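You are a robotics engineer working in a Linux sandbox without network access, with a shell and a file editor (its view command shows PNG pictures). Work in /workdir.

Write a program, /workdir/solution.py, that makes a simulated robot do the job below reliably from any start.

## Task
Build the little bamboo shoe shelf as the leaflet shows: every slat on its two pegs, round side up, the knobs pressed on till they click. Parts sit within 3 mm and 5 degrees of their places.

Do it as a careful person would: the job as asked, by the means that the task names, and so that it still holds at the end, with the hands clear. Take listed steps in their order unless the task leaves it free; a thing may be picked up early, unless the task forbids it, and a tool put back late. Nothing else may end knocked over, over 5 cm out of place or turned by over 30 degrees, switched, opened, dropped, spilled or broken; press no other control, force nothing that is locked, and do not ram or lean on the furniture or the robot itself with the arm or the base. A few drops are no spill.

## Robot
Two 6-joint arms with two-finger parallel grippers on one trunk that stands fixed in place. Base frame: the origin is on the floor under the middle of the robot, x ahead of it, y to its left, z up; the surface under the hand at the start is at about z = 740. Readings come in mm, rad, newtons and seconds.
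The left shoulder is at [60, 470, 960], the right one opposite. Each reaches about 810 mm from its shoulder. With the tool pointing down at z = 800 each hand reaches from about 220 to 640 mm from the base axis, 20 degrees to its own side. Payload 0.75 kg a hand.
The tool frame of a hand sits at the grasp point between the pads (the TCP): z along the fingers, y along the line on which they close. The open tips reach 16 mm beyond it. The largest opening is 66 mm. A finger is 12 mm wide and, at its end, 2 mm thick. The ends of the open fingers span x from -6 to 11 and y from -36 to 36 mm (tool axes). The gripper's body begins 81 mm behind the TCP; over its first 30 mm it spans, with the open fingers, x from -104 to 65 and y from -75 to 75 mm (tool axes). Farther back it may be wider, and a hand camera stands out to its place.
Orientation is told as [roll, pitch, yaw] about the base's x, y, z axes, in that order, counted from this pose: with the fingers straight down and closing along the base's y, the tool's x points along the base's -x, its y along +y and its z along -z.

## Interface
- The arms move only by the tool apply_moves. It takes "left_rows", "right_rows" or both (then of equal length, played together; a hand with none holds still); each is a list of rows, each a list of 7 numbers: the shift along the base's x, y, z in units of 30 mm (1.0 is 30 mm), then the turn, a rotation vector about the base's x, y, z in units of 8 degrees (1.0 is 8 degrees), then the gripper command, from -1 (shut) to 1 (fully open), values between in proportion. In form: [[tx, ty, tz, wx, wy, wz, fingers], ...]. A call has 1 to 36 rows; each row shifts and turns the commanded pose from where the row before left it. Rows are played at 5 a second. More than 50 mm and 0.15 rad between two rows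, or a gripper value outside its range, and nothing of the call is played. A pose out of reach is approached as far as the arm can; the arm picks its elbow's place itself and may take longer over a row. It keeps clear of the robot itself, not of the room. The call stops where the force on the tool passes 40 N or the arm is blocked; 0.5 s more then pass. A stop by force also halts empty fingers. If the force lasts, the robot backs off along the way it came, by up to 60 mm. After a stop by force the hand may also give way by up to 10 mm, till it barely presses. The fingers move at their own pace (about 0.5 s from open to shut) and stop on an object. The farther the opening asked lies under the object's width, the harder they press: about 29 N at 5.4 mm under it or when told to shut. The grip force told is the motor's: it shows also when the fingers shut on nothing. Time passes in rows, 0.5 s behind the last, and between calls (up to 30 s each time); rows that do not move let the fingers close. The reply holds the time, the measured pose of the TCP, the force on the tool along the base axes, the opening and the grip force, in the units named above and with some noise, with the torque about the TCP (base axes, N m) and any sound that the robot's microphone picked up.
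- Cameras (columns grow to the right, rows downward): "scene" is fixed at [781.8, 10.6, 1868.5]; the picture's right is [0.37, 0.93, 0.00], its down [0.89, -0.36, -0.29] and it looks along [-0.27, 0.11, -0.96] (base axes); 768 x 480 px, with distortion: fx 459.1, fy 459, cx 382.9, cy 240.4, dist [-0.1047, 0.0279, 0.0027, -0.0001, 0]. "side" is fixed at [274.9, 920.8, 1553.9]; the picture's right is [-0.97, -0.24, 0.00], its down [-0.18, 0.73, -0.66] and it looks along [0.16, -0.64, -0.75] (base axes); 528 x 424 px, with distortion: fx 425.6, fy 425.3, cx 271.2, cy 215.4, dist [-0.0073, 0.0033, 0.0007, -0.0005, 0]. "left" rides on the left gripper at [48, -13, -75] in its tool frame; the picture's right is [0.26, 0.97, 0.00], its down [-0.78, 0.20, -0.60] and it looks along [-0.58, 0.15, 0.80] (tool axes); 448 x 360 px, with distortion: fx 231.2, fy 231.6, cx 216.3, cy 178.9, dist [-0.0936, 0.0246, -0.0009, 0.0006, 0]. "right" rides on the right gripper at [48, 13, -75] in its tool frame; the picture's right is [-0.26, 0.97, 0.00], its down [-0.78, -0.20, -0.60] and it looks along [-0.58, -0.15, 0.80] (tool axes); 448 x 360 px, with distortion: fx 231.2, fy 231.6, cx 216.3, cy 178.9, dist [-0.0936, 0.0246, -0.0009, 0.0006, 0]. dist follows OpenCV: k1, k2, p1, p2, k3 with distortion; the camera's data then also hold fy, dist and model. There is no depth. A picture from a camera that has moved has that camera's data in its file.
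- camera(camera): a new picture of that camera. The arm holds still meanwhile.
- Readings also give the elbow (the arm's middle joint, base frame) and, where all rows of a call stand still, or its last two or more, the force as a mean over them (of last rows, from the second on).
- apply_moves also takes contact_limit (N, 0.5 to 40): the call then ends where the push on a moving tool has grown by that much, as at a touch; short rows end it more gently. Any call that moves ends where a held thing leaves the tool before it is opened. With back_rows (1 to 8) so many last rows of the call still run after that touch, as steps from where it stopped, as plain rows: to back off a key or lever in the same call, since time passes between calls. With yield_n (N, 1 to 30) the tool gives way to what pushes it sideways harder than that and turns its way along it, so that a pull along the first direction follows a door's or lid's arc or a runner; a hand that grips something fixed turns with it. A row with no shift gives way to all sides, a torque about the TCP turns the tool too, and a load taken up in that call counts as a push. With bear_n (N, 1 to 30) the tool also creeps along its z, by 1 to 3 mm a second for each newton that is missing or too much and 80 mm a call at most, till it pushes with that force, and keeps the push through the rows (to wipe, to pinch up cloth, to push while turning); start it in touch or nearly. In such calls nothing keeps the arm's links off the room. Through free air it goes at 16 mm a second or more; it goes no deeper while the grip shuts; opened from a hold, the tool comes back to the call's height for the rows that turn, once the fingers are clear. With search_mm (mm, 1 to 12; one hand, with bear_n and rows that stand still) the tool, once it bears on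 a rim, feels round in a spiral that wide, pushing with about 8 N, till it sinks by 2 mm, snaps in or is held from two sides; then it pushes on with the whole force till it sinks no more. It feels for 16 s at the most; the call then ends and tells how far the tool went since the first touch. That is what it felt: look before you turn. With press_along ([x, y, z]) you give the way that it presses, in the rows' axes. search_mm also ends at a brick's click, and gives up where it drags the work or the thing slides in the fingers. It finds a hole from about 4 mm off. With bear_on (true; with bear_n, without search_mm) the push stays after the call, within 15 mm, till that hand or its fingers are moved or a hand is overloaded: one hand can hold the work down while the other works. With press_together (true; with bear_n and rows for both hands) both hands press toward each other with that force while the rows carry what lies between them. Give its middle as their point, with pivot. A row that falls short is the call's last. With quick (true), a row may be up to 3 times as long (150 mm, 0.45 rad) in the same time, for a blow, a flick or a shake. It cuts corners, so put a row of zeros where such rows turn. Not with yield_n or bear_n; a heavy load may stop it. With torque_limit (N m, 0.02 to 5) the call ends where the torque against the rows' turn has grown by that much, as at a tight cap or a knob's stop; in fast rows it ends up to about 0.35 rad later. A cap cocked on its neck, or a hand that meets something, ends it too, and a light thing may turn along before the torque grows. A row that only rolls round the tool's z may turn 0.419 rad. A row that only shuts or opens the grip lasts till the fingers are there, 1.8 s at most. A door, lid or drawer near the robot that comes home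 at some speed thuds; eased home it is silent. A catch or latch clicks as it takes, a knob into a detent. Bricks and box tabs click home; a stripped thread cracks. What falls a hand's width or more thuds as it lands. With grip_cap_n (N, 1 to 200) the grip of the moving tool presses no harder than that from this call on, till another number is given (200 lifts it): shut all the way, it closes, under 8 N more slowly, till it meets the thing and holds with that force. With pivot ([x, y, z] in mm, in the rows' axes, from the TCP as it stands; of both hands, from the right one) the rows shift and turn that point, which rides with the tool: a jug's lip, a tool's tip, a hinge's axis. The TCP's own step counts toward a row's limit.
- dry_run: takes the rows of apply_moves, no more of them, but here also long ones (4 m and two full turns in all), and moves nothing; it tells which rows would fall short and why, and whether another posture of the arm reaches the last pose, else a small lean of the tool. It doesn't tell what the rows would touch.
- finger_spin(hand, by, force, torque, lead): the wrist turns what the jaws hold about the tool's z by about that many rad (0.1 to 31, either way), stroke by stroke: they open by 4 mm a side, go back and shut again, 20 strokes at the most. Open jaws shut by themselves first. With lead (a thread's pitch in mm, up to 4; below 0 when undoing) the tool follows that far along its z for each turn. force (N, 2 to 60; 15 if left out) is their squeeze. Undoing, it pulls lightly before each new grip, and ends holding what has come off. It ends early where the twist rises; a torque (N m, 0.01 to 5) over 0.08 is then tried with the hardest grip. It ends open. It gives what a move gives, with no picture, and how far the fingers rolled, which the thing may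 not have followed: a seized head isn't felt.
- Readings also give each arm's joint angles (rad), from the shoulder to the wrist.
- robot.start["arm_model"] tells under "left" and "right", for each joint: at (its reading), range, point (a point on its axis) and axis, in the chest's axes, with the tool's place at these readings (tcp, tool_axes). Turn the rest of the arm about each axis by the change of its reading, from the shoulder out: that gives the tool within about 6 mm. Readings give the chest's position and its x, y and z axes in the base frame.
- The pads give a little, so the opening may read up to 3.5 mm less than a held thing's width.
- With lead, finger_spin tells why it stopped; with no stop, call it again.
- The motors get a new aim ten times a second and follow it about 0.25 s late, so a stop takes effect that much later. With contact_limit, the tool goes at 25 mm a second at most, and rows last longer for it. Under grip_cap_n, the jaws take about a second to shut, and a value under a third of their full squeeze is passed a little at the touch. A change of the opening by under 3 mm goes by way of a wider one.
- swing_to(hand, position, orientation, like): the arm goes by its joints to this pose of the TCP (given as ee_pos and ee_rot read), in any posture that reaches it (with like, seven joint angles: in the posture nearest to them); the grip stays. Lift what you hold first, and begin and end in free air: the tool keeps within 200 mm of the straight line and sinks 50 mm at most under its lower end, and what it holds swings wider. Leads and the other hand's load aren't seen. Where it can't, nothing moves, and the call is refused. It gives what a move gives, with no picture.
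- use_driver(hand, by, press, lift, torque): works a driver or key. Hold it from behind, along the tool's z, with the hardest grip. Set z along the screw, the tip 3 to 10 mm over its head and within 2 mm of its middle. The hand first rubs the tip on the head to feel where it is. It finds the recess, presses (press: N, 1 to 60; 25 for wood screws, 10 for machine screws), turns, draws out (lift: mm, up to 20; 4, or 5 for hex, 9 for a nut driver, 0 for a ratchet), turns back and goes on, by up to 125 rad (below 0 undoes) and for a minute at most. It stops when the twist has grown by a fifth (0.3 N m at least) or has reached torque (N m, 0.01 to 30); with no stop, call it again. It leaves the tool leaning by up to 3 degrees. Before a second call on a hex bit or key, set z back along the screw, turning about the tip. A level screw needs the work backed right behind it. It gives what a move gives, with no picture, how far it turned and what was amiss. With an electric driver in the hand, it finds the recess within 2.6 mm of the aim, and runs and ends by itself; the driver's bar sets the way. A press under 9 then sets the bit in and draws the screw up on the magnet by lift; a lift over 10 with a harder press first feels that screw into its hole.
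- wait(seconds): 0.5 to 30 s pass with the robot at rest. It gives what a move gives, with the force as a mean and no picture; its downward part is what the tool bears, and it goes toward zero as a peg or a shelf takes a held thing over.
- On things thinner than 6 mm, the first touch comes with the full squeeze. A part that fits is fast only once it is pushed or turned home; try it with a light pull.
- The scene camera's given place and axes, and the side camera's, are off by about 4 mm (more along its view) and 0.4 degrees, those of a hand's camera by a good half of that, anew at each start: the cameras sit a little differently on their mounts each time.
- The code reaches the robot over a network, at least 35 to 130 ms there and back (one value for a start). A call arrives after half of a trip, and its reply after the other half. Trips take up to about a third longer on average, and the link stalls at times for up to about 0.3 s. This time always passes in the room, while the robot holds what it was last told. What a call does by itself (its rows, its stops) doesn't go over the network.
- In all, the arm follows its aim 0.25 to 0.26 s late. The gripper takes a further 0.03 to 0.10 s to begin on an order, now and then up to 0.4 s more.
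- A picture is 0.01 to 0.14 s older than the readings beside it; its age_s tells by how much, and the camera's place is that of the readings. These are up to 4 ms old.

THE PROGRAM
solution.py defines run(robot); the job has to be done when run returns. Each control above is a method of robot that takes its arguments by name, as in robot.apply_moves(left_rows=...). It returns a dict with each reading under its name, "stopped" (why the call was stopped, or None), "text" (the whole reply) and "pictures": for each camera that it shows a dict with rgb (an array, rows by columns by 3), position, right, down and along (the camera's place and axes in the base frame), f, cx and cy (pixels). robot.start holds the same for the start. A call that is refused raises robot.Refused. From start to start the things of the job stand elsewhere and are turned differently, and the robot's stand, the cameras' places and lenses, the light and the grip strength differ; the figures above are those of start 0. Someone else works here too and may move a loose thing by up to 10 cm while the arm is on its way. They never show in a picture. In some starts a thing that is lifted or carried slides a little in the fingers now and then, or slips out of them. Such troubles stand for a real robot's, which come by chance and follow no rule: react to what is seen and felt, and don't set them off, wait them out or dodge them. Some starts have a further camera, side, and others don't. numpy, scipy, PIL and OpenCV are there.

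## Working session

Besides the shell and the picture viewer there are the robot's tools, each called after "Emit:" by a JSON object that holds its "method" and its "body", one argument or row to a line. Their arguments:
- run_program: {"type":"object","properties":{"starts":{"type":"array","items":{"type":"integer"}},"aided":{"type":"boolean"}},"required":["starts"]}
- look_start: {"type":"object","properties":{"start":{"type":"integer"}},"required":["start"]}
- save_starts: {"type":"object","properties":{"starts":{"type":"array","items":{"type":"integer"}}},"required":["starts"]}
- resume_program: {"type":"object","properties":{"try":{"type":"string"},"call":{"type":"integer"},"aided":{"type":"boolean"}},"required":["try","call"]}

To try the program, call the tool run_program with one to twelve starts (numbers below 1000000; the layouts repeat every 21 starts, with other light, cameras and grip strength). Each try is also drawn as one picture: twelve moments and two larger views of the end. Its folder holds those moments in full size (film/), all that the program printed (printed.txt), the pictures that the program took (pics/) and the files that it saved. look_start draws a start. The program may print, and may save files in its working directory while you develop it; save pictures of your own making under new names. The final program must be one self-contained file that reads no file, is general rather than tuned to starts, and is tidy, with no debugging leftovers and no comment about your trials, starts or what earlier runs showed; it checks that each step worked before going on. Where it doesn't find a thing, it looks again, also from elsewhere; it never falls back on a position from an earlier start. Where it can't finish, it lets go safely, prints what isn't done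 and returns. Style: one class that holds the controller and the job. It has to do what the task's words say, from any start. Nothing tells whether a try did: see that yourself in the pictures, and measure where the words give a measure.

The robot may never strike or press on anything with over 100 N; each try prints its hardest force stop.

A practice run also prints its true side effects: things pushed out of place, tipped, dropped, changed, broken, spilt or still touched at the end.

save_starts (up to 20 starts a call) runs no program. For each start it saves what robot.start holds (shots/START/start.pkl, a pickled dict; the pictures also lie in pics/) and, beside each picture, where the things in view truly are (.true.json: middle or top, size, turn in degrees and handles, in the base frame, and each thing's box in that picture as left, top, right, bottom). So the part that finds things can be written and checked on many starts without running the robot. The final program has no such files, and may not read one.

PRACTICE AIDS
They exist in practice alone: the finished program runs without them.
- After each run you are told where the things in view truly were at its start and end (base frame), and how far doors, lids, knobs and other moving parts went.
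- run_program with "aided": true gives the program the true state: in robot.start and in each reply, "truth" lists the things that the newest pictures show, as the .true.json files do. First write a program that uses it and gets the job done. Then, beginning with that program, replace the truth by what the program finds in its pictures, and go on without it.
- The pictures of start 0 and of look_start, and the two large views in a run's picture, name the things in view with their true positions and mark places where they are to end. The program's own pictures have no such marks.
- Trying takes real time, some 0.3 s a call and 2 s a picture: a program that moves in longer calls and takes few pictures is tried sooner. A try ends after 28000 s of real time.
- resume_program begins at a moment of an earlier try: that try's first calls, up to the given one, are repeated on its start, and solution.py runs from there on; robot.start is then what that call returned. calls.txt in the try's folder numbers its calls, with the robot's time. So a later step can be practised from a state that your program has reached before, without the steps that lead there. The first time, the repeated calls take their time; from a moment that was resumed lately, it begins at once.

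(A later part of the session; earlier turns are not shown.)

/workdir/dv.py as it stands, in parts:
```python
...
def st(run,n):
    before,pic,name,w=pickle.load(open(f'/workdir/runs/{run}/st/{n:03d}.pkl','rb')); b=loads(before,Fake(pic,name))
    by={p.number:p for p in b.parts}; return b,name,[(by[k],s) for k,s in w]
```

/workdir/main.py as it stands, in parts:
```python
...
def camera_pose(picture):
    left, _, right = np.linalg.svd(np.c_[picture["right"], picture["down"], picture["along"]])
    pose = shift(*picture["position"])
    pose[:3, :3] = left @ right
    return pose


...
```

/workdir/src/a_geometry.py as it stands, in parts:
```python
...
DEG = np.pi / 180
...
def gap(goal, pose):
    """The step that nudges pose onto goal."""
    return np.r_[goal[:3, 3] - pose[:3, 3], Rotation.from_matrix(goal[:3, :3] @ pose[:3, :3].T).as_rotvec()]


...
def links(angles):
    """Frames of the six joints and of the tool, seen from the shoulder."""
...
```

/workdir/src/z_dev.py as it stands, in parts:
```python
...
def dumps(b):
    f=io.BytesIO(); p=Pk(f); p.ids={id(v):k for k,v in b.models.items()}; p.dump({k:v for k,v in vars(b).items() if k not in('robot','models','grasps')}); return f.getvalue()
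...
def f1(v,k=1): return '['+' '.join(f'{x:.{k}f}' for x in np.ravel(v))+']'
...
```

```bash
cd /workdir; cat src/g_job.py src/z_dev.py; cat dv.py t25.py ov.py sub.py
```

```text
    # ------------------------------------------------------------ picking and placing

    def calibrate(self, arm):
        """Looks at the frame from a few postures, which shows most of the arm's errors."""
        shoulder = arm.shoulder[:2, 3]
        toward = self.pose(self.frame)[:2, 3] - shoulder
        bearing = np.arctan2(toward[Y], toward[X])
        for radius, height, swing, yaw, tilt in ((400, 1010, 0, 0, 0), (370, 990, 25, -15, -15), (470, 990, 5, 45, 0),
                                                 (480, 990, 0, -30, 20)):
            azimuth = bearing + arm.side * swing * DEG
            spot = shoulder + radius * np.array([np.cos(azimuth), np.sin(azimuth)])
            tool = flat(*spot, azimuth + arm.side * yaw * DEG, height) @ turn(Y, np.pi - tilt * DEG)
            self.travel(arm, self.angles_for(arm, tool))
            self.look(arm.name)
        self.park(arm)

    def sight(self, arm, part):
        """Looks at a part with the hand's camera; if it isn't there, it counts as lost."""
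        spread = doubt(8, up=0.2, roll=0.002, yaw=0.12) if not part.seat else doubt(2, roll=0.02)
        if not self.confirmed(self.look(arm.name, [(part, spread)]), part):
            raise Trouble(f"a {part.kind} isn't where it was")

    def pick(self, move):
        arm, part, table = move.arm, move.part, self.grasps[move.part.kind]

        def tool(back):
            return self.pose(part) @ move.spin @ table.approach[move.grasp] @ shift(z=-back)

        self.park(self.arms[arm.side > 0])
        arm.asked, near = table.opening[move.grasp], {"slat": 16, "rail": 26, "post": 30, "knob": 28}[part.kind]
        self.travel(arm, self.angles_for(arm, tool(BACK_OFF)))
        self.sight(arm, part)
        self.straight_to(arm, tool(near + 4))
        self.sight(arm, part)
        if self.miss(arm, tool(near + 4), [PAD]) > 1.5:
            self.ease_to(arm, tool(near), [PAD], 1.5, 3)
        for _ in range(3):
            self.straight_to(arm, tool(0), 5)
            error = apply(self.tool(arm), [PAD])[0] - apply(tool(0), [PAD])[0]
            if norm(error[:2]) < 2 and -2 < error[Z] < 1:
                break
        lift = self.lift_height(part.kind, part.seat)
        self.set_opening(arm, 0)
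        if not WIDTH[part.kind] - 6 < arm.opening < table.opening[move.grasp] - 3:
            self.let_go(arm, table.opening[move.grasp])
            raise Trouble(f"the fingers missed a {part.kind}")
        self.take_load(arm, part, rough=table.skew[move.grasp] or table.lean[move.grasp])
        self.straight_to(arm, shift(z=lift) @ self.tool(arm), 6)
        self.check_load(arm)

    def take_load(self, arm, part, rough):
        """Notes a part as held, squared up between the pads."""
        pose = inv(self.tool(arm)) @ self.pose(part)
        if part.kind in ("post", "knob"):
            twist = np.cross(pose[:3, Z], unit(pose[:3, Z] * [1, 0, 1]))
        else:
            across = pose[:3, Y if part.kind == "slat" else X]
            twist = np.cross(across, [0, np.sign(across[Y]), 0])
            twist *= np.arcsin(norm(twist)) / max(norm(twist), 1e-9)
        pose = nudge(shift(*PAD), [0, 0, 0, *twist]) @ shift(*-PAD) @ pose
        pose[Y, 3] = 0
        seat = part.seat
        if seat:
            seat.part = None
            self.loosen(seat.base, doubt(0.7, up=0.05, roll=0.0005, yaw=0.004))
        part.arm, part.seat, arm.load = arm, None, part
        self.set_pose(part, pose, doubt())
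        self.loosen(part, doubt(2, roll=0.08) if rough else doubt(0.8, 0.5, roll=0.015, pitch=0.025))

    def check_load(self, arm):
        """Makes sure that the load is still held, and finds how it sits in the fingers."""
        part = arm.load
        if arm.opening > WIDTH[part.kind] - 8:
            self.loosen(part, doubt(0.3, 0.15, roll=0.003, pitch=0.006))
            view = self.look(arm.name, [(part, doubt(6, 1.5, roll=0.08, pitch=0.2))])
            if self.confirmed(view, part):
                return view
        raise Trouble(f"a {part.kind} has slipped")

    def let_go(self, arm, opening):
        self.set_opening(arm, opening)
        self.straight_to(arm, self.tool(arm) @ shift(z=-BACK_OFF))

    def target(self, arm, plan, height):
        """The tool pose that holds the load so high over its place."""
        goal = self.seat_pose(plan.place.seat) if plan.place.seat else plan.place.pose
        return shift(z=height) @ goal @ plan.spin @ inv(self.own_pose(arm.load))

    def load_errors(self, arm, plan):
        """Where the load's holes, or its foot, are from their places."""
        marks = apply(self.own_pose(arm.load), MARKS[arm.load.kind])
        return apply(self.tool(arm), marks) - apply(self.target(arm, plan, 0), marks)

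    def line_up(self, arm, plan, height, offset):
        for _ in range(3):
            marks = apply(self.own_pose(arm.load), MARKS[arm.load.kind])
            self.ease_to(arm, offset @ self.target(arm, plan, height), marks, 0.9, 4)
            self.check_load(arm)
            if self.miss(arm, offset @ self.target(arm, plan, height), marks) < 1.3:
                break

    def insert(self, arm, plan):
        """Lowers the load onto its pegs or into its hole; where it is held up, lifts it and aims anew."""
        depth, base = self.seat_depth(arm.load.kind), plan.place.seat.base
        self.straight_to(arm, self.target(arm, plan, depth + 10))
        self.check_load(arm)
        for attempt in range(8):
            offset = shift(*0.25 * max(attempt - 1, 0) * np.array([np.cos(2.4 * attempt), np.sin(2.4 * attempt)]))
            self.line_up(arm, plan, depth + 3, offset)
            for height in np.linspace(depth - 5, -1, 2 + int(depth // 18)):
                self.straight_to(arm, offset @ self.target(arm, plan, height), 3)
                if self.load_errors(arm, plan)[:, Z].mean() > height + 4.2:
                    break
            self.loosen(base, doubt(0.7, up=0.05, roll=0.0005, yaw=0.004))
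            self.loosen(arm.load, doubt(0.5, 0.2, roll=0.01, pitch=0.03))
            self.cov[arm.wander, arm.wander] += np.diag(np.square(doubt(1.5, roll=0.005)))
            self.check_load(arm)
            self.report(arm, plan)
            if self.load_errors(arm, plan)[:, Z].max() < depth / 2 - 1.5:
                return
            self.straight_to(arm, shift(z=depth + 8 - self.load_errors(arm, plan)[:, Z].min()) @ self.tool(arm), 4)
            self.check_load(arm)
        raise Trouble(f"a {arm.load.kind} won't go into its place")

    def put(self, arm, plan):
        part, seat = arm.load, plan.place.seat
        self.travel(arm, self.angles_for(arm, self.target(arm, plan, self.lift_height(part.kind, seat) + 5)))
        self.check_load(arm)
        if seat:
            self.insert(arm, plan)
            if part.kind == "knob":
                self.press(arm, plan)
        else:
            self.straight_to(arm, self.target(arm, plan, 8))
            for _ in range(3):
                if self.load_errors(arm, plan)[:, Z].min() > 1:
                    self.straight_to(arm, self.target(arm, plan, -0.5), 3)
        pose = self.pose(part)
        self.set_opening(arm, WIDTH[part.kind] + 11)
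        part.arm = arm.load = None
        if seat:
            self.put_in_seat(part, seat)
        else:
            self.set_pose(part, flat(*pose[:2, 3], heading(pose)), ON_TABLE * [0.4, 0.4, 1, 1, 1, 0.6])
        self.straight_to(arm, self.tool(arm) @ shift(z=-BACK_OFF))
        self.sight(arm, part)

    def report(self, arm, plan):
        pass

    def press(self, arm, plan):
        for force in (8, 14, 20, 28):
            reply = self.play(arm, [arm.command], rest=10, bear_n=force, press_along=[0, 0, -1])
            self.report(arm, plan)
            if "click" in reply["text"]:
                return

    # ------------------------------------------------------------ the job

    def next_move(self, seats):
        """The next part to take for one of these seats; slats go to any free seat, the rest in order."""
        kind = seats[0].kind
        free = [seat for seat in seats if not seat.part]
        goals = [self.place_at(seat) for seat in (free if kind in ("slat", "knob") else free[:1])]
        later = seats[[bool(seat.part) for seat in seats].index(False):] if kind == "post" else []
        parts = [part for part in self.parts if part.kind == kind and not part.lost
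                 and (not part.seat or any(part.seat is seat for seat in self.holder_seats + later))]
        parts.sort(key=lambda part: norm(self.pose(part)[:2, 3] - self.pose(self.frame)[:2, 3]))
        direct = min((self.plan_move(part, goals, False) for part in parts), key=lambda move: move.cost, default=None)
        if direct and direct.cost < 9:
            return direct
        for part in parts:
            move = self.plan_move(part, goals, True)
            if np.isfinite(move.cost):
                return move
        raise Trouble(f"no {kind} can be brought to its place")

    def carry(self, move):
        self.pick(move)
        plan = self.plan_put(move.arm, move.onward)
        if not np.isfinite(plan.cost):
            raise Trouble(f"the {move.part.kind} sits badly in the fingers")
        self.put(move.arm, plan)

    def recover(self):
        for arm in self.arms:
            if arm.load:
                arm.load.lost, arm.load.arm, arm.load = True, None, None
                self.set_opening(arm, 40)
        self.survey()

    def complete(self, seats):
        troubles = 0
        while not all(seat.part for seat in seats):
            try:
                self.carry(self.next_move(seats))
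            except Trouble as trouble:
                self.note(trouble)
                troubles += 1
                if troubles > 2 or any(arm.load and arm.opening > 12 for arm in self.arms):
                    raise
                self.recover()

    def note(self, trouble):
        pass

    def build(self):
        self.survey()
        for arm in self.arms:
            self.calibrate(arm)
        side = np.sign(self.pose(self.holder)[Y, 3] - self.pose(self.frame)[Y, 3])
        self.steps[1].sort(key=lambda seat: (side * seat.place[Y, 3], -seat.place[X, 3]))
        for seats in self.steps:
            self.complete(seats)
        for arm in self.arms:
            self.park(arm)


# ======== development only
import pickle, time, traceback, os, sys, functools
np.set_printoptions(suppress=True, linewidth=200, precision=2)
class Dev:
    n=0; calls=0; f=None; t0=time.time(); log=[]
def L(*a):
    if Dev.f is None: Dev.f=open('dev.txt','w')
    print(*a,file=Dev.f,flush=True)
def nm(b): return f"{b.kind}{b.number//6}"
def overlay(view,sc=2):
    im=cv2.resize(np.ascontiguousarray(view.picture['rgb'][:,:,::-1]),None,fx=sc,fy=sc,interpolation=cv2.INTER_CUBIC)
    if hasattr(view,'edges'):
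        for u,g in zip(view.edges.pixel,view.good):
            cv2.circle(im,tuple(int(round(((x+.5)*sc-.5)*8)) for x in u),6,(0,255,0) if g else (0,0,255),-1,cv2.LINE_AA,3)
    return im[::-1,::-1] if view.camera.arm else im
import io
class Pk(pickle.Pickler):
    def persistent_id(s,o): return s.ids.get(id(o))
def dumps(b):
    f=io.BytesIO(); p=Pk(f); p.ids={id(v):k for k,v in b.models.items()}; p.dump({k:v for k,v in vars(b).items() if k not in('robot','models','grasps')}); return f.getvalue()
def loads(data,robot=None):
    b=ShelfBuilder.__new__(ShelfBuilder); Dev.models=getattr(Dev,'models',None) or models(); b.models=Dev.models; b.grasps={k:grasp_table(k) for k in WIDTH}; b.robot=robot
    u=pickle.Unpickler(io.BytesIO(data)); u.persistent_load=lambda k:b.models[k]; vars(b).update(u.load()); return b
def wrap(name):
    def deco(f):
        old=getattr(ShelfBuilder,name)
        setattr(ShelfBuilder,name,lambda self,*a,**k:f(old,self,*a,**k))
    return deco
@wrap('look')
def _(old,self,name,watched=()):
    before=dumps(self); t=time.time(); cam=self.cameras[name]; v=old(self,name,watched); Dev.n+=1
    bodies=self.visible_bodies(v); v2=Record(**vars(v))
    if bodies:
        m=self.mean; self.fit(v2,bodies,m); self.mean=m
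    os.makedirs('ov',exist_ok=True); cv2.imwrite(f'ov/{Dev.n:03d}.jpg',overlay(v2),[1,85])
    S=v.support
    if not getattr(Dev,'off',0): os.makedirs('st',exist_ok=True); pickle.dump((before,v.picture,name,[(w.number,s) for w,s in watched]),open(f'st/{Dev.n:03d}.pkl','wb'))
    L(f'  look#{Dev.n} c{Dev.calls} {name} agree {self.agreement([b for b in bodies if not b.arm],S):.2f} n{len(S)}',' '.join(f'{nm(b)}:{S[b.number].share:.2f}/{S[b.number].worst:.2f}/{S[b.number].points}' for b in bodies if b.number in S and (S[b.number].share<.55 or any(b is w for w,_ in watched))),f'{time.time()-t:.1f}s')
    return v
class Spy:
    def __init__(s,r): s.r=r; s.start=r.start; s.Refused=r.Refused
    def __getattr__(s,k):
        def f(**kw):
            rep=getattr(s.r,k)(**kw); Dev.calls+=1
            Dev.log.append((k,kw,{a:b for a,b in rep.items() if a not in('pictures',)}))
            extra={a:b for a,b in rep.items() if not a.startswith(('left_','right_','chest')) and 'joints allow' not in a and a not in('text','time_s','pictures','truth') and b}
            if extra and k!='dry_run': L('  !!',Dev.calls,extra)
            if k=='camera' and kw['camera']=='scene' and not os.path.exists('scene.pkl'): pickle.dump((s.start,rep),open('scene.pkl','wb'))
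            return rep
        return f
def dev_run(robot,body):
    b=ShelfBuilder(Spy(robot))
    try: body(b)
    except Exception: L(traceback.format_exc()); print(traceback.format_exc().splitlines()[-1])
    pickle.dump(Dev.log,open('calls.pkl','wb')); L('real',round(time.time()-Dev.t0),'cpu',round(time.process_time()))
def f1(v,k=1): return '['+' '.join(f'{x:.{k}f}' for x in np.ravel(v))+']'
def g6(v): return f1(v[:3])+f1(np.array(v[3:])/DEG)
def lastF(arm):
    r=[x[2] for x in Dev.log if x[0]=='apply_moves'][-1]; return f1(r.get(arm.name+'_mean force',r[arm.name+'_ft_force']),0)
@wrap('straight_to')
def _(old,self,arm,tool,*a):
    e0=gap(tool,self.tool(arm)); r=old(self,arm,tool,*a); L(f'    to c{Dev.calls} {g6(e0)} left {g6(gap(tool,self.tool(arm)))} F{lastF(arm)}'); return r
@wrap('travel')
def _(old,self,arm,goal):
    c=Dev.calls; r=old(self,arm,goal); L(f'   travel {arm.name} c{c}-{Dev.calls} q{f1(goal,2)} left {g6(gap(self.true_links(arm,goal)[-1],self.true_links(arm,arm.angles)[-1]))}'); return r
@wrap('set_opening')
def _(old,self,arm,o):
    r=old(self,arm,o); L(f'   opening {o:.0f} c{Dev.calls} -> {arm.opening} {r[arm.name+"_finger_force"]}'); return r
@wrap('pick')
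def _(old,self,m):
    pickle.dump(dumps(self),open(f'b{Dev.calls:04d}.pkl','wb')) if not getattr(Dev,'off',0) else 0
    t=self.grasps[m.part.kind]; G=t.held[m.grasp]; L(f'PICK c{Dev.calls} {nm(m.part)} at {f1(self.pose(m.part)[:3,3],0)} {m.arm.name} cost {m.cost:.1f} tcp {f1(G[:3,3],0)} tilt {np.arccos(-G[2,2])*np.sign(-G[2,0])/DEG:.0f} skew {t.skew[m.grasp]/DEG:.0f} lean {t.lean[m.grasp]/DEG:.0f} t{time.time()-Dev.t0:.0f}'); return old(self,m)
@wrap('put')
def _(old,self,arm,p):
    s=p.place.seat; L(f'PUT c{Dev.calls} {nm(arm.load)} {s.name[0]+f1(s.name[1:],0) if s else "table"+f1([*p.place.pose[:2,3],heading(p.place.pose)/DEG],0)} cost {p.cost:.1f}'); return old(self,arm,p)
@wrap('check_load')
def _(old,self,arm):
    part=arm.load; a=self.own_pose(part)@shift(); c=inv(a)@shift(*PAD)
    try: return old(self,arm)
    finally:
        if part.arm: L(f'   load moved {g6(gap(self.own_pose(part)@c,shift(*PAD)))} open {arm.opening}')
@wrap('report')
def _(old,self,arm,plan): L(f'   SEAT off {f1(self.load_errors(arm,plan))} F{lastF(arm)}')
@wrap('ease_to')
def _(old,self,arm,tool,*a):
    c=Dev.calls; Dev.tr=[]; e0=gap(tool,self.tool(arm)); old(self,arm,tool,*a); L(f'    ease c{c}-{Dev.calls} {f1(e0[:3])}>'+''.join(f1(gap(tool,t)[:3]) for t in Dev.tr)+f1(gap(tool,self.tool(arm))[3:]/DEG))
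@wrap('follow')
def _(old,self,arm,*a):
    r=old(self,arm,*a); getattr(Dev,'tr',[]).append(self.tool(arm)); return r
@wrap('sight')
def _(old,self,arm,part):
    a=self.pose(part)
    try: return old(self,arm,part)
    finally: L(f'   sight moved {g6(gap(self.pose(part),a))}'+(f' seat {g6(gap(self.pose(part),self.pose(part.seat.base)@part.seat.place))}' if part.seat else ''))
@wrap('note')
def _(old,self,t): L('TROUBLE',Dev.calls,t)
@wrap('survey')
def _(old,self):
    a={p.number:(p.lost,None if p.lost else self.pose(p)) for p in self.parts}; old(self)
    L('SURVEY',Dev.calls,[(nm(p),'lost' if p.lost else f1([*self.pose(p)[:3,3],heading(self.pose(p))/DEG],0)) for p in self.parts if p.lost or (Dev.calls>9 and (a[p.number][0] or norm(gap(a[p.number][1],self.pose(p))[:3])>3))])
def resume(robot,path,body):
    Dev.calls=int(path[-8:-4]); Dev.n=500
    b=loads(pickle.load(open('/workdir/runs/'+path,'rb')),Spy(robot))
    try: body(b)
    except Exception: L(traceback.format_exc()); print(traceback.format_exc().splitlines()[-1])
    pickle.dump(Dev.log,open('calls.pkl','wb')); L('real',round(time.time()-Dev.t0),'cpu',round(time.process_time()))
exec(open('/workdir/main.py').read()); _src=open('/workdir/src/z_dev.py').read()
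exec(_src[:_src.index("@wrap('look')")]+_src[_src.index("def f1("):_src.index("def lastF")])
class Fake:
    def __init__(s,pic,name): s.p={name:pic}
    def camera(s,camera): return {'pictures':s.p}
def st(run,n):
    before,pic,name,w=pickle.load(open(f'/workdir/runs/{run}/st/{n:03d}.pkl','rb')); b=loads(before,Fake(pic,name))
    by={p.number:p for p in b.parts}; return b,name,[(by[k],s) for k,s in w]
exec(open('main.py').read())
import pickle,sys
np.set_printoptions(suppress=True,linewidth=200,precision=1,sign=' ',formatter={'float':lambda x:f'{x:6.1f}'})
run,c0,a,b=sys.argv[1],*map(int,sys.argv[2:5]); log=pickle.load(open(f'runs/{run}/calls.pkl','rb')); prev=None
for i,(k,kw,rep) in enumerate(log):
    if k!='apply_moves': continue
    h='left' if 'left_rows' in kw else 'right'; S=shift(60,470 if h=='left' else -470,960); T=ShelfBuilder.read_tool(rep,h); R=np.array(kw[h+'_rows'])
    if a<=c0+i+1<=b:
        print(c0+i+1,len(R),f't{rep["time_s"]-pt:.1f}','cmd',R[:,:3].sum(0)*30,R[:,3:6].sum(0)*8*DEG*1000,'got',gap(T,prev)[:3],'dq',1000*(joint_angles(inv(S)@T)-joint_angles(inv(S)@prev)),rep[h+'_ft_force'])
    prev=T; pt=rep['time_s']
import sys,cv2,numpy as np
run,cols,sc=sys.argv[1],int(sys.argv[2]),float(sys.argv[3]); ims=[]
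for n in sys.argv[4:]:
    r=run
    if ':' in n: r,n=n.split(':')
    im=cv2.imread(f'runs/{r}/ov/{int(n):03d}.jpg'); im=cv2.resize(im,(int(896*sc),int(720*sc)),interpolation=cv2.INTER_AREA); cv2.putText(im,n,(4,16),0,.6,(0,255,255),2); ims.append(im)
while len(ims)%cols: ims.append(ims[0]*0)
cv2.imwrite('v/a.png',np.vstack([np.hstack(ims[i:i+cols]) for i in range(0,len(ims),cols)]))
def sub(f,*pairs):
    f='/workdir/src/'+f; s=open(f).read()
    for a,b in zip(pairs[::2],pairs[1::2]):
        assert s.count(a)==1,(f,a,s.count(a)); s=s.replace(a,b)
    open(f,'w').write(s)
def cut(f,a,b,new):
    f='/workdir/src/'+f; s=open(f).read(); assert s.count(a)==1,(f,a,s.count(a)); i=s.index(a); j=s.index(b,i+1) if b else len(s)
    open(f,'w').write(s[:i]+new+s[j:])
```

```bash
cd /workdir; cat t26.py; ls runs/014_start3 runs/013_start3 | head -60; cat > t27.py <<'E'
exec(open('dv.py').read())
import glob,re
for run,c0 in (('013_start3',0),('014_start3',184)):
    log=pickle.load(open(f'runs/{run}/calls.pkl','rb'))
    looks=re.findall(r'look#(\d+) c(\d+) (\w+)',open(f'runs/{run}/dev.txt').read())
    for n,c,name in looks[::3]:
        if name=='scene': continue
        b,nm_,w=st(run,int(n)); pic=b.robot.p[name]; cam=b.cameras[name]; arm=cam.arm
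        T1=arm.shoulder@links(arm.angles)[-1]; T2=camera_pose(pic)@inv(cam.home)
        i=int(c)-c0-2
        g=gap(T2,T1)
        print(run,n,c,name,log[i][0],f1(g[:3],2),f1(g[3:]/DEG,2),'tool',f1(T1[:3,:3].T@g[:3],2),f1(arm.angles,2),pic.get('age_s'))
E
python3 t27.py
```

```text
exec(open('dv.py').read())
for n in (512,513,517,518,519):
    b,name,w=st('014_start3',n); arm=b.arms[0]; q=arm.angles.copy(); T=b.tool(arm); P=b.pose(arm.load); F=b.pose(b.frame)
    v=b.take_picture(name); T1=b.tool(arm)
    b.look(name,w); print(n,(arm.angles-q)*1000,g6(gap(T1,T)),g6(gap(b.tool(arm),T1)),g6(gap(b.pose(arm.load),P)),g6(gap(b.pose(b.frame),F)),v.picture.get('age_s'))
runs/013_start3:
b0024.pkl
b0063.pkl
b0091.pkl
b0119.pkl
b0144.pkl
b0184.pkl
calls.pkl
calls.txt
dev.txt
film
film.png
ov
pics
printed.txt
scene.pkl
solution.py
st

runs/014_start3:
b0184.pkl
b0261.pkl
b0310.pkl
calls.pkl
calls.txt
dev.txt
film
film.png
ov
pics
printed.txt
scene.pkl
solution.py
st
013_start3 4 10 left apply_moves [-0.14 -0.22 -0.26] [0.08 0.02 -0.03] tool [0.14 -0.23 0.26] [-0.76 0.45 1.19 0.01 1.56 -0.79] 0.045
013_start3 7 18 right apply_moves [-0.63 0.62 0.03] [0.04 0.03 -0.09] tool [0.01 0.89 -0.04] [0.48 0.23 1.53 -0.11 1.68 -0.31] 0.021
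013_start3 10 26 left apply_moves [0.04 -0.18 -0.22] [0.02 -0.05 -0.01] tool [-0.03 -0.20 0.21] [-0.76 0.32 2.07 -0.00 0.81 -0.83] 0.023
013_start3 13 35 left apply_moves [-0.14 -0.30 -0.13] [0.09 -0.03 0.00] tool [0.13 -0.30 0.13] [-0.81 0.83 1.07 -0.02 1.29 -0.79] 0.024
013_start3 16 47 left apply_moves [-0.05 0.25 -0.18] [0.02 0.00 -0.02] tool [0.05 0.25 0.18] [-0.81 0.86 1.07 -0.00 1.25 -0.81] 0.018
013_start3 19 60 left apply_moves [0.11 0.21 -0.08] [0.09 -0.02 -0.10] tool [-0.11 0.21 0.08] [-0.81 0.88 1.07 -0.00 1.22 -0.81] 0.034
013_start3 22 69 right apply_moves [0.12 0.17 0.28] [0.07 0.09 -0.02] tool [-0.14 0.14 -0.29] [0.88 0.46 1.95 -0.05 0.79 0.79] 0.036
013_start3 25 78 right apply_moves [0.09 0.50 0.15] [0.04 0.12 0.00] tool [-0.14 0.48 -0.17] [0.82 0.85 1.06 -0.05 1.26 0.76] 0.03
013_start3 28 88 right apply_moves [0.16 0.43 -0.02] [0.01 0.11 -0.01] tool [-0.20 0.41 0.00] [0.82 0.87 1.10 -0.05 1.20 0.75] 0.031
013_start3 31 97 left apply_moves [0.32 0.14 -0.44] [-0.01 -0.15 -0.01] tool [-0.35 0.11 0.42] [-0.59 0.36 2.15 -0.02 0.67 -0.65] 0.033
013_start3 34 105 left apply_moves [-0.19 -0.10 -0.19] [0.05 -0.08 -0.05] tool [0.18 -0.10 0.19] [-0.74 0.73 1.29 -0.01 1.15 -0.73] 0.04
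013_start3 37 116 left apply_moves [0.05 -0.11 -0.34] [0.01 -0.02 -0.07] tool [-0.05 -0.12 0.33] [-0.74 0.75 1.31 -0.00 1.10 -0.74] 0.03
013_start3 40 125 right apply_moves [-0.30 -1.29 0.37] [0.13 0.04 -0.05] tool [-1.22 -0.64 -0.02] [0.20 0.84 1.22 -0.30 1.13 1.64] 0.026
013_start3 43 133 right apply_moves [-0.35 0.49 -0.18] [0.12 -0.01 -0.07] tool [0.35 0.52 0.07] [0.94 0.90 0.98 -0.23 1.19 0.96] 0.036
013_start3 46 144 right apply_moves [-0.14 0.17 0.60] [0.01 0.05 -0.09] tool [0.00 0.13 -0.62] [0.96 0.85 0.99 -0.22 1.25 0.96] 0.018
013_start3 49 154 left apply_moves [-0.15 0.07 0.02] [0.07 -0.05 -0.06] tool [0.16 0.06 -0.02] [-0.43 0.21 2.33 -0.01 0.64 -0.37] 0.029
013_start3 52 163 left apply_moves [-0.16 0.13 -0.48] [0.05 -0.06 -0.00] tool [0.15 0.12 0.49] [-0.89 0.99 0.81 -0.01 1.37 -0.88] 0.041
013_start3 55 178 left apply_moves [-0.07 0.50 -0.27] [0.05 0.04 0.04] tool [0.06 0.50 0.28] [-0.89 0.99 0.82 -0.01 1.37 -0.88] 0.014
013_start3 58 186 left apply_moves [-1.11 -0.11 0.65] [0.11 0.04 -0.10] tool [-0.04 -0.30 -1.25] [-0.65 0.15 2.37 2.29 0.56 -2.62] 0.035
013_start3 61 196 left apply_moves [-1.11 -0.05 1.13] [0.04 -0.08 -0.10] tool [-0.55 -0.55 -1.38] [-1.02 1.07 0.66 0.91 0.60 -1.05] 0.044
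013_start3 64 208 left apply_moves [-1.01 -0.13 0.64] [0.06 -0.06 -0.04] tool [-0.17 -0.57 -1.04] [-1.02 1.09 0.66 0.93 0.60 -1.11] 0.037
013_start3 67 219 left apply_moves [-1.02 -0.02 0.50] [0.07 -0.05 0.01] tool [-0.04 -0.50 -1.02] [-1.02 1.09 0.68 0.97 0.57 -1.14] 0.012
013_start3 70 231 left apply_moves [-1.22 -0.20 0.55] [0.04 -0.04 -0.01] tool [-0.03 -0.74 -1.13] [-1.01 1.08 0.68 0.94 0.58 -1.11] 0.039
013_start3 73 240 left apply_moves [-1.26 -0.30 0.45] [0.12 0.03 0.06] tool [0.04 -0.85 -1.07] [-1.01 1.08 0.69 0.96 0.57 -1.13] 0.022
013_start3 76 249 left apply_moves [-1.10 -0.12 0.70] [0.05 -0.03 -0.11] tool [-0.21 -0.62 -1.13] [-1.02 1.07 0.73 1.02 0.56 -1.19] 0.017
013_start3 79 261 left apply_moves [-1.28 -0.22 1.15] [0.04 0.12 -0.03] tool [-0.55 -0.82 -1.43] [-1.01 1.07 0.71 1.00 0.54 -1.19] 0.028
013_start3 82 273 left apply_moves [-1.26 -0.39 1.04] [0.05 -0.10 0.03] tool [-0.50 -0.94 -1.30] [-1.02 1.07 0.73 1.01 0.55 -1.19] 0.026
013_start3 85 285 left apply_moves [-1.22 -0.12 0.99] [0.05 -0.04 0.05] tool [-0.44 -0.69 -1.35] [-1.01 1.07 0.73 1.05 0.53 -1.21] 0.032
013_start3 88 297 left apply_moves [-1.50 -0.51 0.84] [0.10 -0.03 -0.09] tool [-0.27 -1.15 -1.35] [-1.02 1.07 0.72 1.04 0.55 -1.23] 0.023
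013_start3 91 306 left apply_moves [-0.90 -0.15 0.67] [0.09 -0.02 0.03] tool [-0.28 -0.57 -0.95] [-1.01 1.07 0.71 1.01 0.54 -1.18] 0.024
013_start3 94 318 left apply_moves [-1.05 0.04 0.87] [0.07 -0.06 0.03] tool [-0.36 -0.47 -1.23] [-1.01 1.07 0.73 1.06 0.54 -1.25] 0.021
013_start3 97 327 left apply_moves [-0.97 -0.11 0.69] [0.07 -0.05 0.04] tool [-0.26 -0.55 -1.03] [-1.02 1.07 0.72 1.04 0.56 -1.23] 0.042
014_start3 501 187 left apply_moves [-2.21 1.14 -1.16] [0.12 0.04 0.07] tool [-2.14 -1.36 -1.05] [-0.82 0.24 2.18 1.57 0.76 0.95] 0.045
014_start3 504 198 left apply_moves [-1.33 1.43 -1.30] [0.05 -0.02 -0.03] tool [-2.15 0.45 -0.82] [-0.85 1.00 0.77 -0.46 0.46 -2.63] 0.012
014_start3 507 206 left apply_moves [-1.56 1.49 -1.37] [0.07 0.02 -0.05] tool [-2.29 0.61 -0.95] [-0.85 1.01 0.80 -0.45 0.40 -2.61] 0.022
014_start3 510 217 left apply_moves [-1.71 1.59 -1.47] [0.16 0.07 -0.08] tool [-2.46 0.70 -1.03] [-0.85 1.00 0.83 -0.48 0.38 -2.58] 0.041
014_start3 513 226 left apply_moves [-1.37 1.45 -1.39] [0.05 -0.00 -0.00] tool [-2.22 0.47 -0.87] [-0.85 1.00 0.82 -0.51 0.38 -2.55] 0.045
014_start3 516 239 left apply_moves [-1.16 1.34 -1.33] [0.04 -0.04 0.04] tool [-2.02 0.33 -0.85] [-0.85 0.98 0.89 -0.70 0.29 -2.38] 0.034
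014_start3 519 246 left apply_moves [-1.35 1.29 -1.30] [0.14 0.07 -0.02] tool [-2.01 0.50 -0.93] [-0.85 0.97 0.92 -0.73 0.26 -2.35] 0.017
014_start3 522 258 left apply_moves [-1.40 1.43 -1.52] [0.04 0.02 -0.02] tool [-2.28 0.47 -0.96] [-0.85 1.01 0.92 -0.86 0.24 -2.22] 0.037
014_start3 525 266 left apply_moves [-2.35 0.78 -0.72] [0.01 -0.06 -0.04] tool [-2.33 -1.03 -0.44] [-0.47 0.23 1.94 0.51 0.61 2.20] 0.038
014_start3 528 274 left apply_moves [-1.90 1.71 -1.04] [0.15 0.05 -0.07] tool [-2.74 0.10 -0.28] [-1.10 0.92 0.72 0.19 1.05 2.75] 0.032
014_start3 531 286 left apply_moves [-1.77 1.69 -0.65] [0.12 -0.01 0.01] tool [-2.48 -0.04 -0.48] [-1.11 0.97 0.61 0.19 1.14 2.73] 0.019
014_start3 534 295 left apply_moves [-1.63 1.75 -0.61] [0.07 -0.02 -0.02] tool [-2.43 -0.20 -0.41] [-1.11 1.05 0.45 0.17 1.26 2.75] 0.028
014_start3 540 319 left apply_moves [-0.82 1.31 -0.90] [0.06 -0.00 0.02] tool [-1.44 1.03 0.22] [0.02 0.53 1.40 -0.53 1.38 -1.22] 0.037
014_start3 543 329 left apply_moves [-1.88 1.57 -1.67] [0.14 0.03 -0.03] tool [-2.89 -0.04 -0.65] [-1.16 0.76 1.17 0.67 0.56 2.21] 0.044
```

```bash
cd /workdir; cat > t27.py <<'E'
exec(open('dv.py').read())
import glob,re
D={'left':[],'right':[]}
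for run,c0 in (('013_start3',0),('014_start3',184)):
    looks=re.findall(r'look#(\d+) c(\d+) (\w+)',open(f'runs/{run}/dev.txt').read())
    for n,c,name in looks:
        if name=='scene': continue
        b,nm_,w=st(run,int(n)); pic=b.robot.p[name]; cam=b.cameras[name]; arm=cam.arm
        D[name].append((arm.shoulder@links(arm.angles)[-1],camera_pose(pic),cam.home))
for name,d in D.items():
    A=np.vstack([np.c_[T[:3,:3],np.eye(3)] for T,C,_ in d]); y=np.concatenate([C[:3,3]-T[:3,3] for T,C,_ in d])
    x=np.linalg.lstsq(A,y,rcond=None)[0]; r=(y-A@x).reshape(-1,3)
    print(name,len(d),x,'home',d[0][2][:3,3],'res std',r.std(0),np.abs(r).max(0))
    R=np.array([Rotation.from_matrix(T[:3,:3].T@C[:3,:3]@H[:3,:3].T).as_rotvec() for T,C,H in d])/DEG
    print(R.mean(0),R.std(0))
    print(r[::6].T)
E
python3 t27.py
```

```text
left 119 [ 47.68 -12.62 -75.07  -1.29   0.43  -0.35] home [ 48.87 -12.17 -74.95] res std [0.16 0.15 0.21] [0.5  0.44 0.79]
[-0.01 -0.03  0.05] [0.05 0.06 0.04]
[[-0.12 -0.12 -0.23  0.25  0.32 -0.2   0.13 -0.02 -0.04  0.21 -0.03  0.09 -0.12 -0.09 -0.06  0.18 -0.35  0.32 -0.14 -0.09]
 [ 0.03  0.11  0.32 -0.06 -0.1  -0.23 -0.24  0.24  0.11 -0.17  0.    0.2  -0.12  0.2   0.2  -0.1  -0.11  0.17 -0.04  0.07]
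 [-0.1   0.11  0.02  0.1   0.    0.1  -0.18 -0.17  0.05  0.06 -0.03  0.07  0.3  -0.07  0.15  0.09 -0.3   0.22  0.12  0.1 ]]
right 21 [ 47.55  12.7  -75.45  -1.06  -0.41  -0.32] home [ 48.68  12.2  -74.96] res std [0.16 0.19 0.18] [0.29 0.46 0.51]
[-0.04  0.04  0.05] [0.05 0.06 0.04]
[[ 0.07  0.08 -0.08  0.24]
 [ 0.13 -0.06 -0.1  -0.46]
 [ 0.08  0.16 -0.03  0.09]]
```

```bash
cd /workdir; for r in runs/*; do echo $r $(tail -1 $r/dev.txt 2>/dev/null) $(wc -l < $r/calls.txt); done; grep -c look# runs/013_start3/dev.txt; grep 'look#' runs/013_start3/dev.txt | awk '{s+=$NF} END {print s}'; grep PICK runs/013_start3/dev.txt
```

```text
runs/003_start19
runs/004_start0 44
runs/005_start19 236
runs/005_start3 236
runs/006_start3 24
runs/007_start0 real 151 cpu 26 31
runs/007_start1 real 149 cpu 24 32
runs/007_start10 real 144 cpu 27 31
runs/007_start2 real 144 cpu 26 31
runs/007_start3 real 149 cpu 25 30
runs/007_start4 real 143 cpu 25 30
runs/007_start5 real 134 cpu 24 31
runs/007_start6 real 147 cpu 23 32
runs/007_start7 real 135 cpu 25 32
runs/007_start8 real 150 cpu 26 31
runs/007_start9 real 144 cpu 25 31
runs/008_start3 real 520 cpu 99 207
runs/009_start3 real 155 cpu 2 197
runs/010_start3 real 188 cpu 2 181
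runs/011_start3 real 418 cpu 3 194
runs/012_start3 real 188 cpu 30 53
runs/013_start3 real 1487 cpu 154 331
runs/013_start8 real 214 cpu 43 55
runs/014_start3 real 1468 cpu 62 329
runs/w right [ 0. -0.03 0.03 0.07 -0.13 -0.18 -0.27 0.03 -0.01]
99
220
PICK c24 slat40 at [344 235 740] left cost 0.0 tcp [-26 0 18] tilt 0 skew 0 lean 0 t117
PICK c63 slat34 at [331 -169 740] right cost 0.0 tcp [-26 0 18] tilt 0 skew 0 lean 0 t271
PICK c91 slat36 at [361 286 740] left cost 0.0 tcp [-26 0 18] tilt 0 skew 0 lean 0 t380
PICK c119 slat31 at [588 -446 740] right cost 0.2 tcp [-30 0 19] tilt 12 skew 0 lean 0 t488
PICK c144 slat33 at [359 353 740] left cost 0.5 tcp [-41 0 18] tilt 0 skew 0 lean 0 t578
PICK c184 post25 at [503 263 747] left cost 5.1 tcp [-8 0 121] tilt 60 skew 0 lean 0 t788bash: runs/003_start19/calls.txt: No such file or directory
bash: runs/w/calls.txt: No such file or directory
```

```bash
cd /workdir; tail -3 runs/013_start3/calls.txt | cut -c1-200; sed -n '63,92p' runs/013_start3/calls.txt | cut -c1-100; cat t14.py; free -m
```

```text
329 938.7 s camera
330 941.3 s apply_moves
331 941.4 s camera
63 191.6 s camera
64 206.1 s apply_moves
65 209.1 s apply_moves
66 216.8 s apply_moves
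67 216.9 s camera
68 219.3 s apply_moves
69 219.4 s camera
70 222.7 s apply_moves
71 224.6 s apply_moves
72 226.2 s apply_moves
73 228.6 s apply_moves
74 228.7 s camera
75 233.5 s apply_moves
76 233.6 s camera
77 235.9 s apply_moves
78 236.0 s camera
79 239.7 s apply_moves
80 243.1 s apply_moves
81 246.3 s apply_moves
82 249.7 s apply_moves
83 249.9 s camera
84 254.0 s apply_moves
85 254.1 s camera
86 258.4 s apply_moves
87 260.0 s apply_moves
88 260.1 s camera
89 264.3 s apply_moves
90 266.7 s apply_moves
91 266.9 s camera
92 278.8 s apply_moves
exec(open('solution.py').read())
Dev.off=1; Dev.f=sys.stdout
st,rep=pickle.load(open('runs/007_start3/scene.pkl','rb'))
class Fake:
    Refused=Exception
    def __init__(s,st): s.start=st
    def camera(s,camera): return rep
os.chdir('runs/w'); b=ShelfBuilder(Fake(st))
for a in b.arms: a.parked=True
b.survey(); t=time.time(); m=b.next_move(b.steps[0]); print(m.cost,m.arm.name,m.grasp,b.pose(m.part)[:3,3],time.time()-t)
t=time.time(); m=b.plan_move(m.part,[b.place_at(b.steps[0][0])],True); print(m.cost,len(m.onward.places),m.onward.left,time.time()-t)
               total        used        free      shared  buff/cache   available
Mem:            3987         326        3403          13         477        3661
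Swap:              0           0           0
```

```bash
cd /workdir; cat t11.py; ls shots/13 shots/13/pics; python3 -c "
import json,glob
d=json.load(open(glob.glob('shots/13/pics/*scene.true.json')[0]))
for t in (d if isinstance(d,list) else d.get('things',d)): print(json.dumps(t)[:230])
"
```

```text
exec(open('solution.py').read())
import json
class Fake:
    Refused=Exception
    def __init__(s,st,rep=None): s.start=st; s.rep=rep or st
    def camera(s,camera): return s.rep
os.makedirs('v/w',exist_ok=True); os.chdir('v/w')
for s in map(int,sys.argv[1:]):
    st=pickle.load(open(f'/workdir/shots/{s}/start.pkl','rb')); b=ShelfBuilder(Fake(st)); t=time.time()
    for a in b.arms: a.parked=True
    b.survey(); print(s,[nm(p) for p in b.parts if p.lost],[(p[:2,3].round().tolist(),h[1].round()) for p,h in b.leaflets],round(time.time()-t,1))
    b.look('scene')
shots/13:
pics
start.pkl

shots/13/pics:
000_left.json
000_left.png
000_left.true.json
000_right.json
000_right.png
000_right.true.json
000_scene.json
000_scene.png
000_scene.true.json
000_side.json
000_side.png
000_side.true.json
{"name": "shelf frame", "centre": [499.0, 136.0, 763.0], "size": [324.0, 190.0, 46.0], "yaw": -91.0, "tilt": 0, "foot_top_z": [740.0, 786.0], "box": [323, 204, 493, 310]}
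{"name": "bamboo slat", "centre": [403.0, 348.0, 744.0], "size": [23.0, 170.0, 9.0], "yaw": -86.0, "tilt": 0, "foot_top_z": [740.0, 749.0], "box": [507, 174, 522, 258]}
{"name": "bamboo slat", "centre": [417.0, -116.0, 744.0], "size": [23.0, 170.0, 9.0], "yaw": -97.0, "tilt": 0, "foot_top_z": [740.0, 749.0], "box": [272, 169, 300, 252]}
{"name": "bamboo slat", "centre": [404.0, 601.0, 744.0], "size": [23.0, 170.0, 9.0], "yaw": 82.0, "tilt": 0, "foot_top_z": [740.0, 749.0], "box": [624, 182, 647, 264]}
{"name": "bamboo slat", "centre": [541.0, -206.0, 744.0], "size": [23.0, 170.0, 9.0], "yaw": 177.0, "tilt": 0, "foot_top_z": [740.0, 749.0], "box": [195, 259, 280, 279]}
{"name": "bamboo slat", "centre": [409.0, 429.0, 744.0], "size": [23.0, 170.0, 9.0], "yaw": -82.0, "tilt": 0, "foot_top_z": [740.0, 749.0], "box": [543, 178, 565, 263]}
{"name": "bamboo slat", "centre": [425.0, -170.0, 744.0], "size": [23.0, 170.0, 9.0], "yaw": -88.0, "tilt": 0, "foot_top_z": [740.0, 749.0], "box": [252, 171, 267, 255]}
{"name": "bamboo slat", "centre": [395.0, 527.0, 744.0], "size": [23.0, 170.0, 9.0], "yaw": -106.0, "tilt": 0, "foot_top_z": [740.0, 749.0], "box": [584, 176, 618, 257]}
{"name": "bamboo slat", "centre": [415.0, -226.0, 744.0], "size": [23.0, 170.0, 9.0], "yaw": -96.0, "tilt": 0, "foot_top_z": [740.0, 749.0], "box": [219, 166, 247, 249]}
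{"name": "bamboo slat", "centre": [628.0, 400.0, 744.0], "size": [23.0, 170.0, 9.0], "yaw": 167.0, "tilt": 0, "foot_top_z": [740.0, 749.0], "box": [495, 311, 580, 346]}
{"name": "bamboo slat", "centre": [403.0, -280.0, 744.0], "size": [23.0, 170.0, 9.0], "yaw": -86.0, "tilt": 0, "foot_top_z": [740.0, 749.0], "box": [201, 158, 214, 241]}
{"name": "top rail", "centre": [342.0, 150.0, 755.0], "size": [324.0, 28.0, 30.0], "yaw": -90.0, "tilt": 0, "foot_top_z": [740.0, 770.0], "box": [338, 168, 500, 191]}
{"name": "top rail", "centre": [658.0, 133.0, 755.0], "size": [324.0, 28.0, 30.0], "yaw": -88.0, "tilt": 0, "foot_top_z": [740.0, 770.0], "box": [320, 329, 486, 346]}
{"name": "bamboo post", "centre": [546.0, 529.0, 829.0], "size": [23.0, 24.0, 164.0], "yaw": -89.0, "tilt": 0, "foot_top_z": [747.0, 911.0], "box": [601, 281, 640, 296]}
{"name": "bamboo post", "centre": [547.0, 473.0, 829.0], "size": [23.0, 24.0, 164.0], "yaw": -89.0, "tilt": 0, "foot_top_z": [747.0, 911.0], "box": [572, 280, 608, 295]}
{"name": "bamboo post", "centre": [547.0, 417.0, 829.0], "size": [23.0, 24.0, 164.0], "yaw": -89.0, "tilt": 0, "foot_top_z": [747.0, 911.0], "box": [544, 279, 576, 294]}
```

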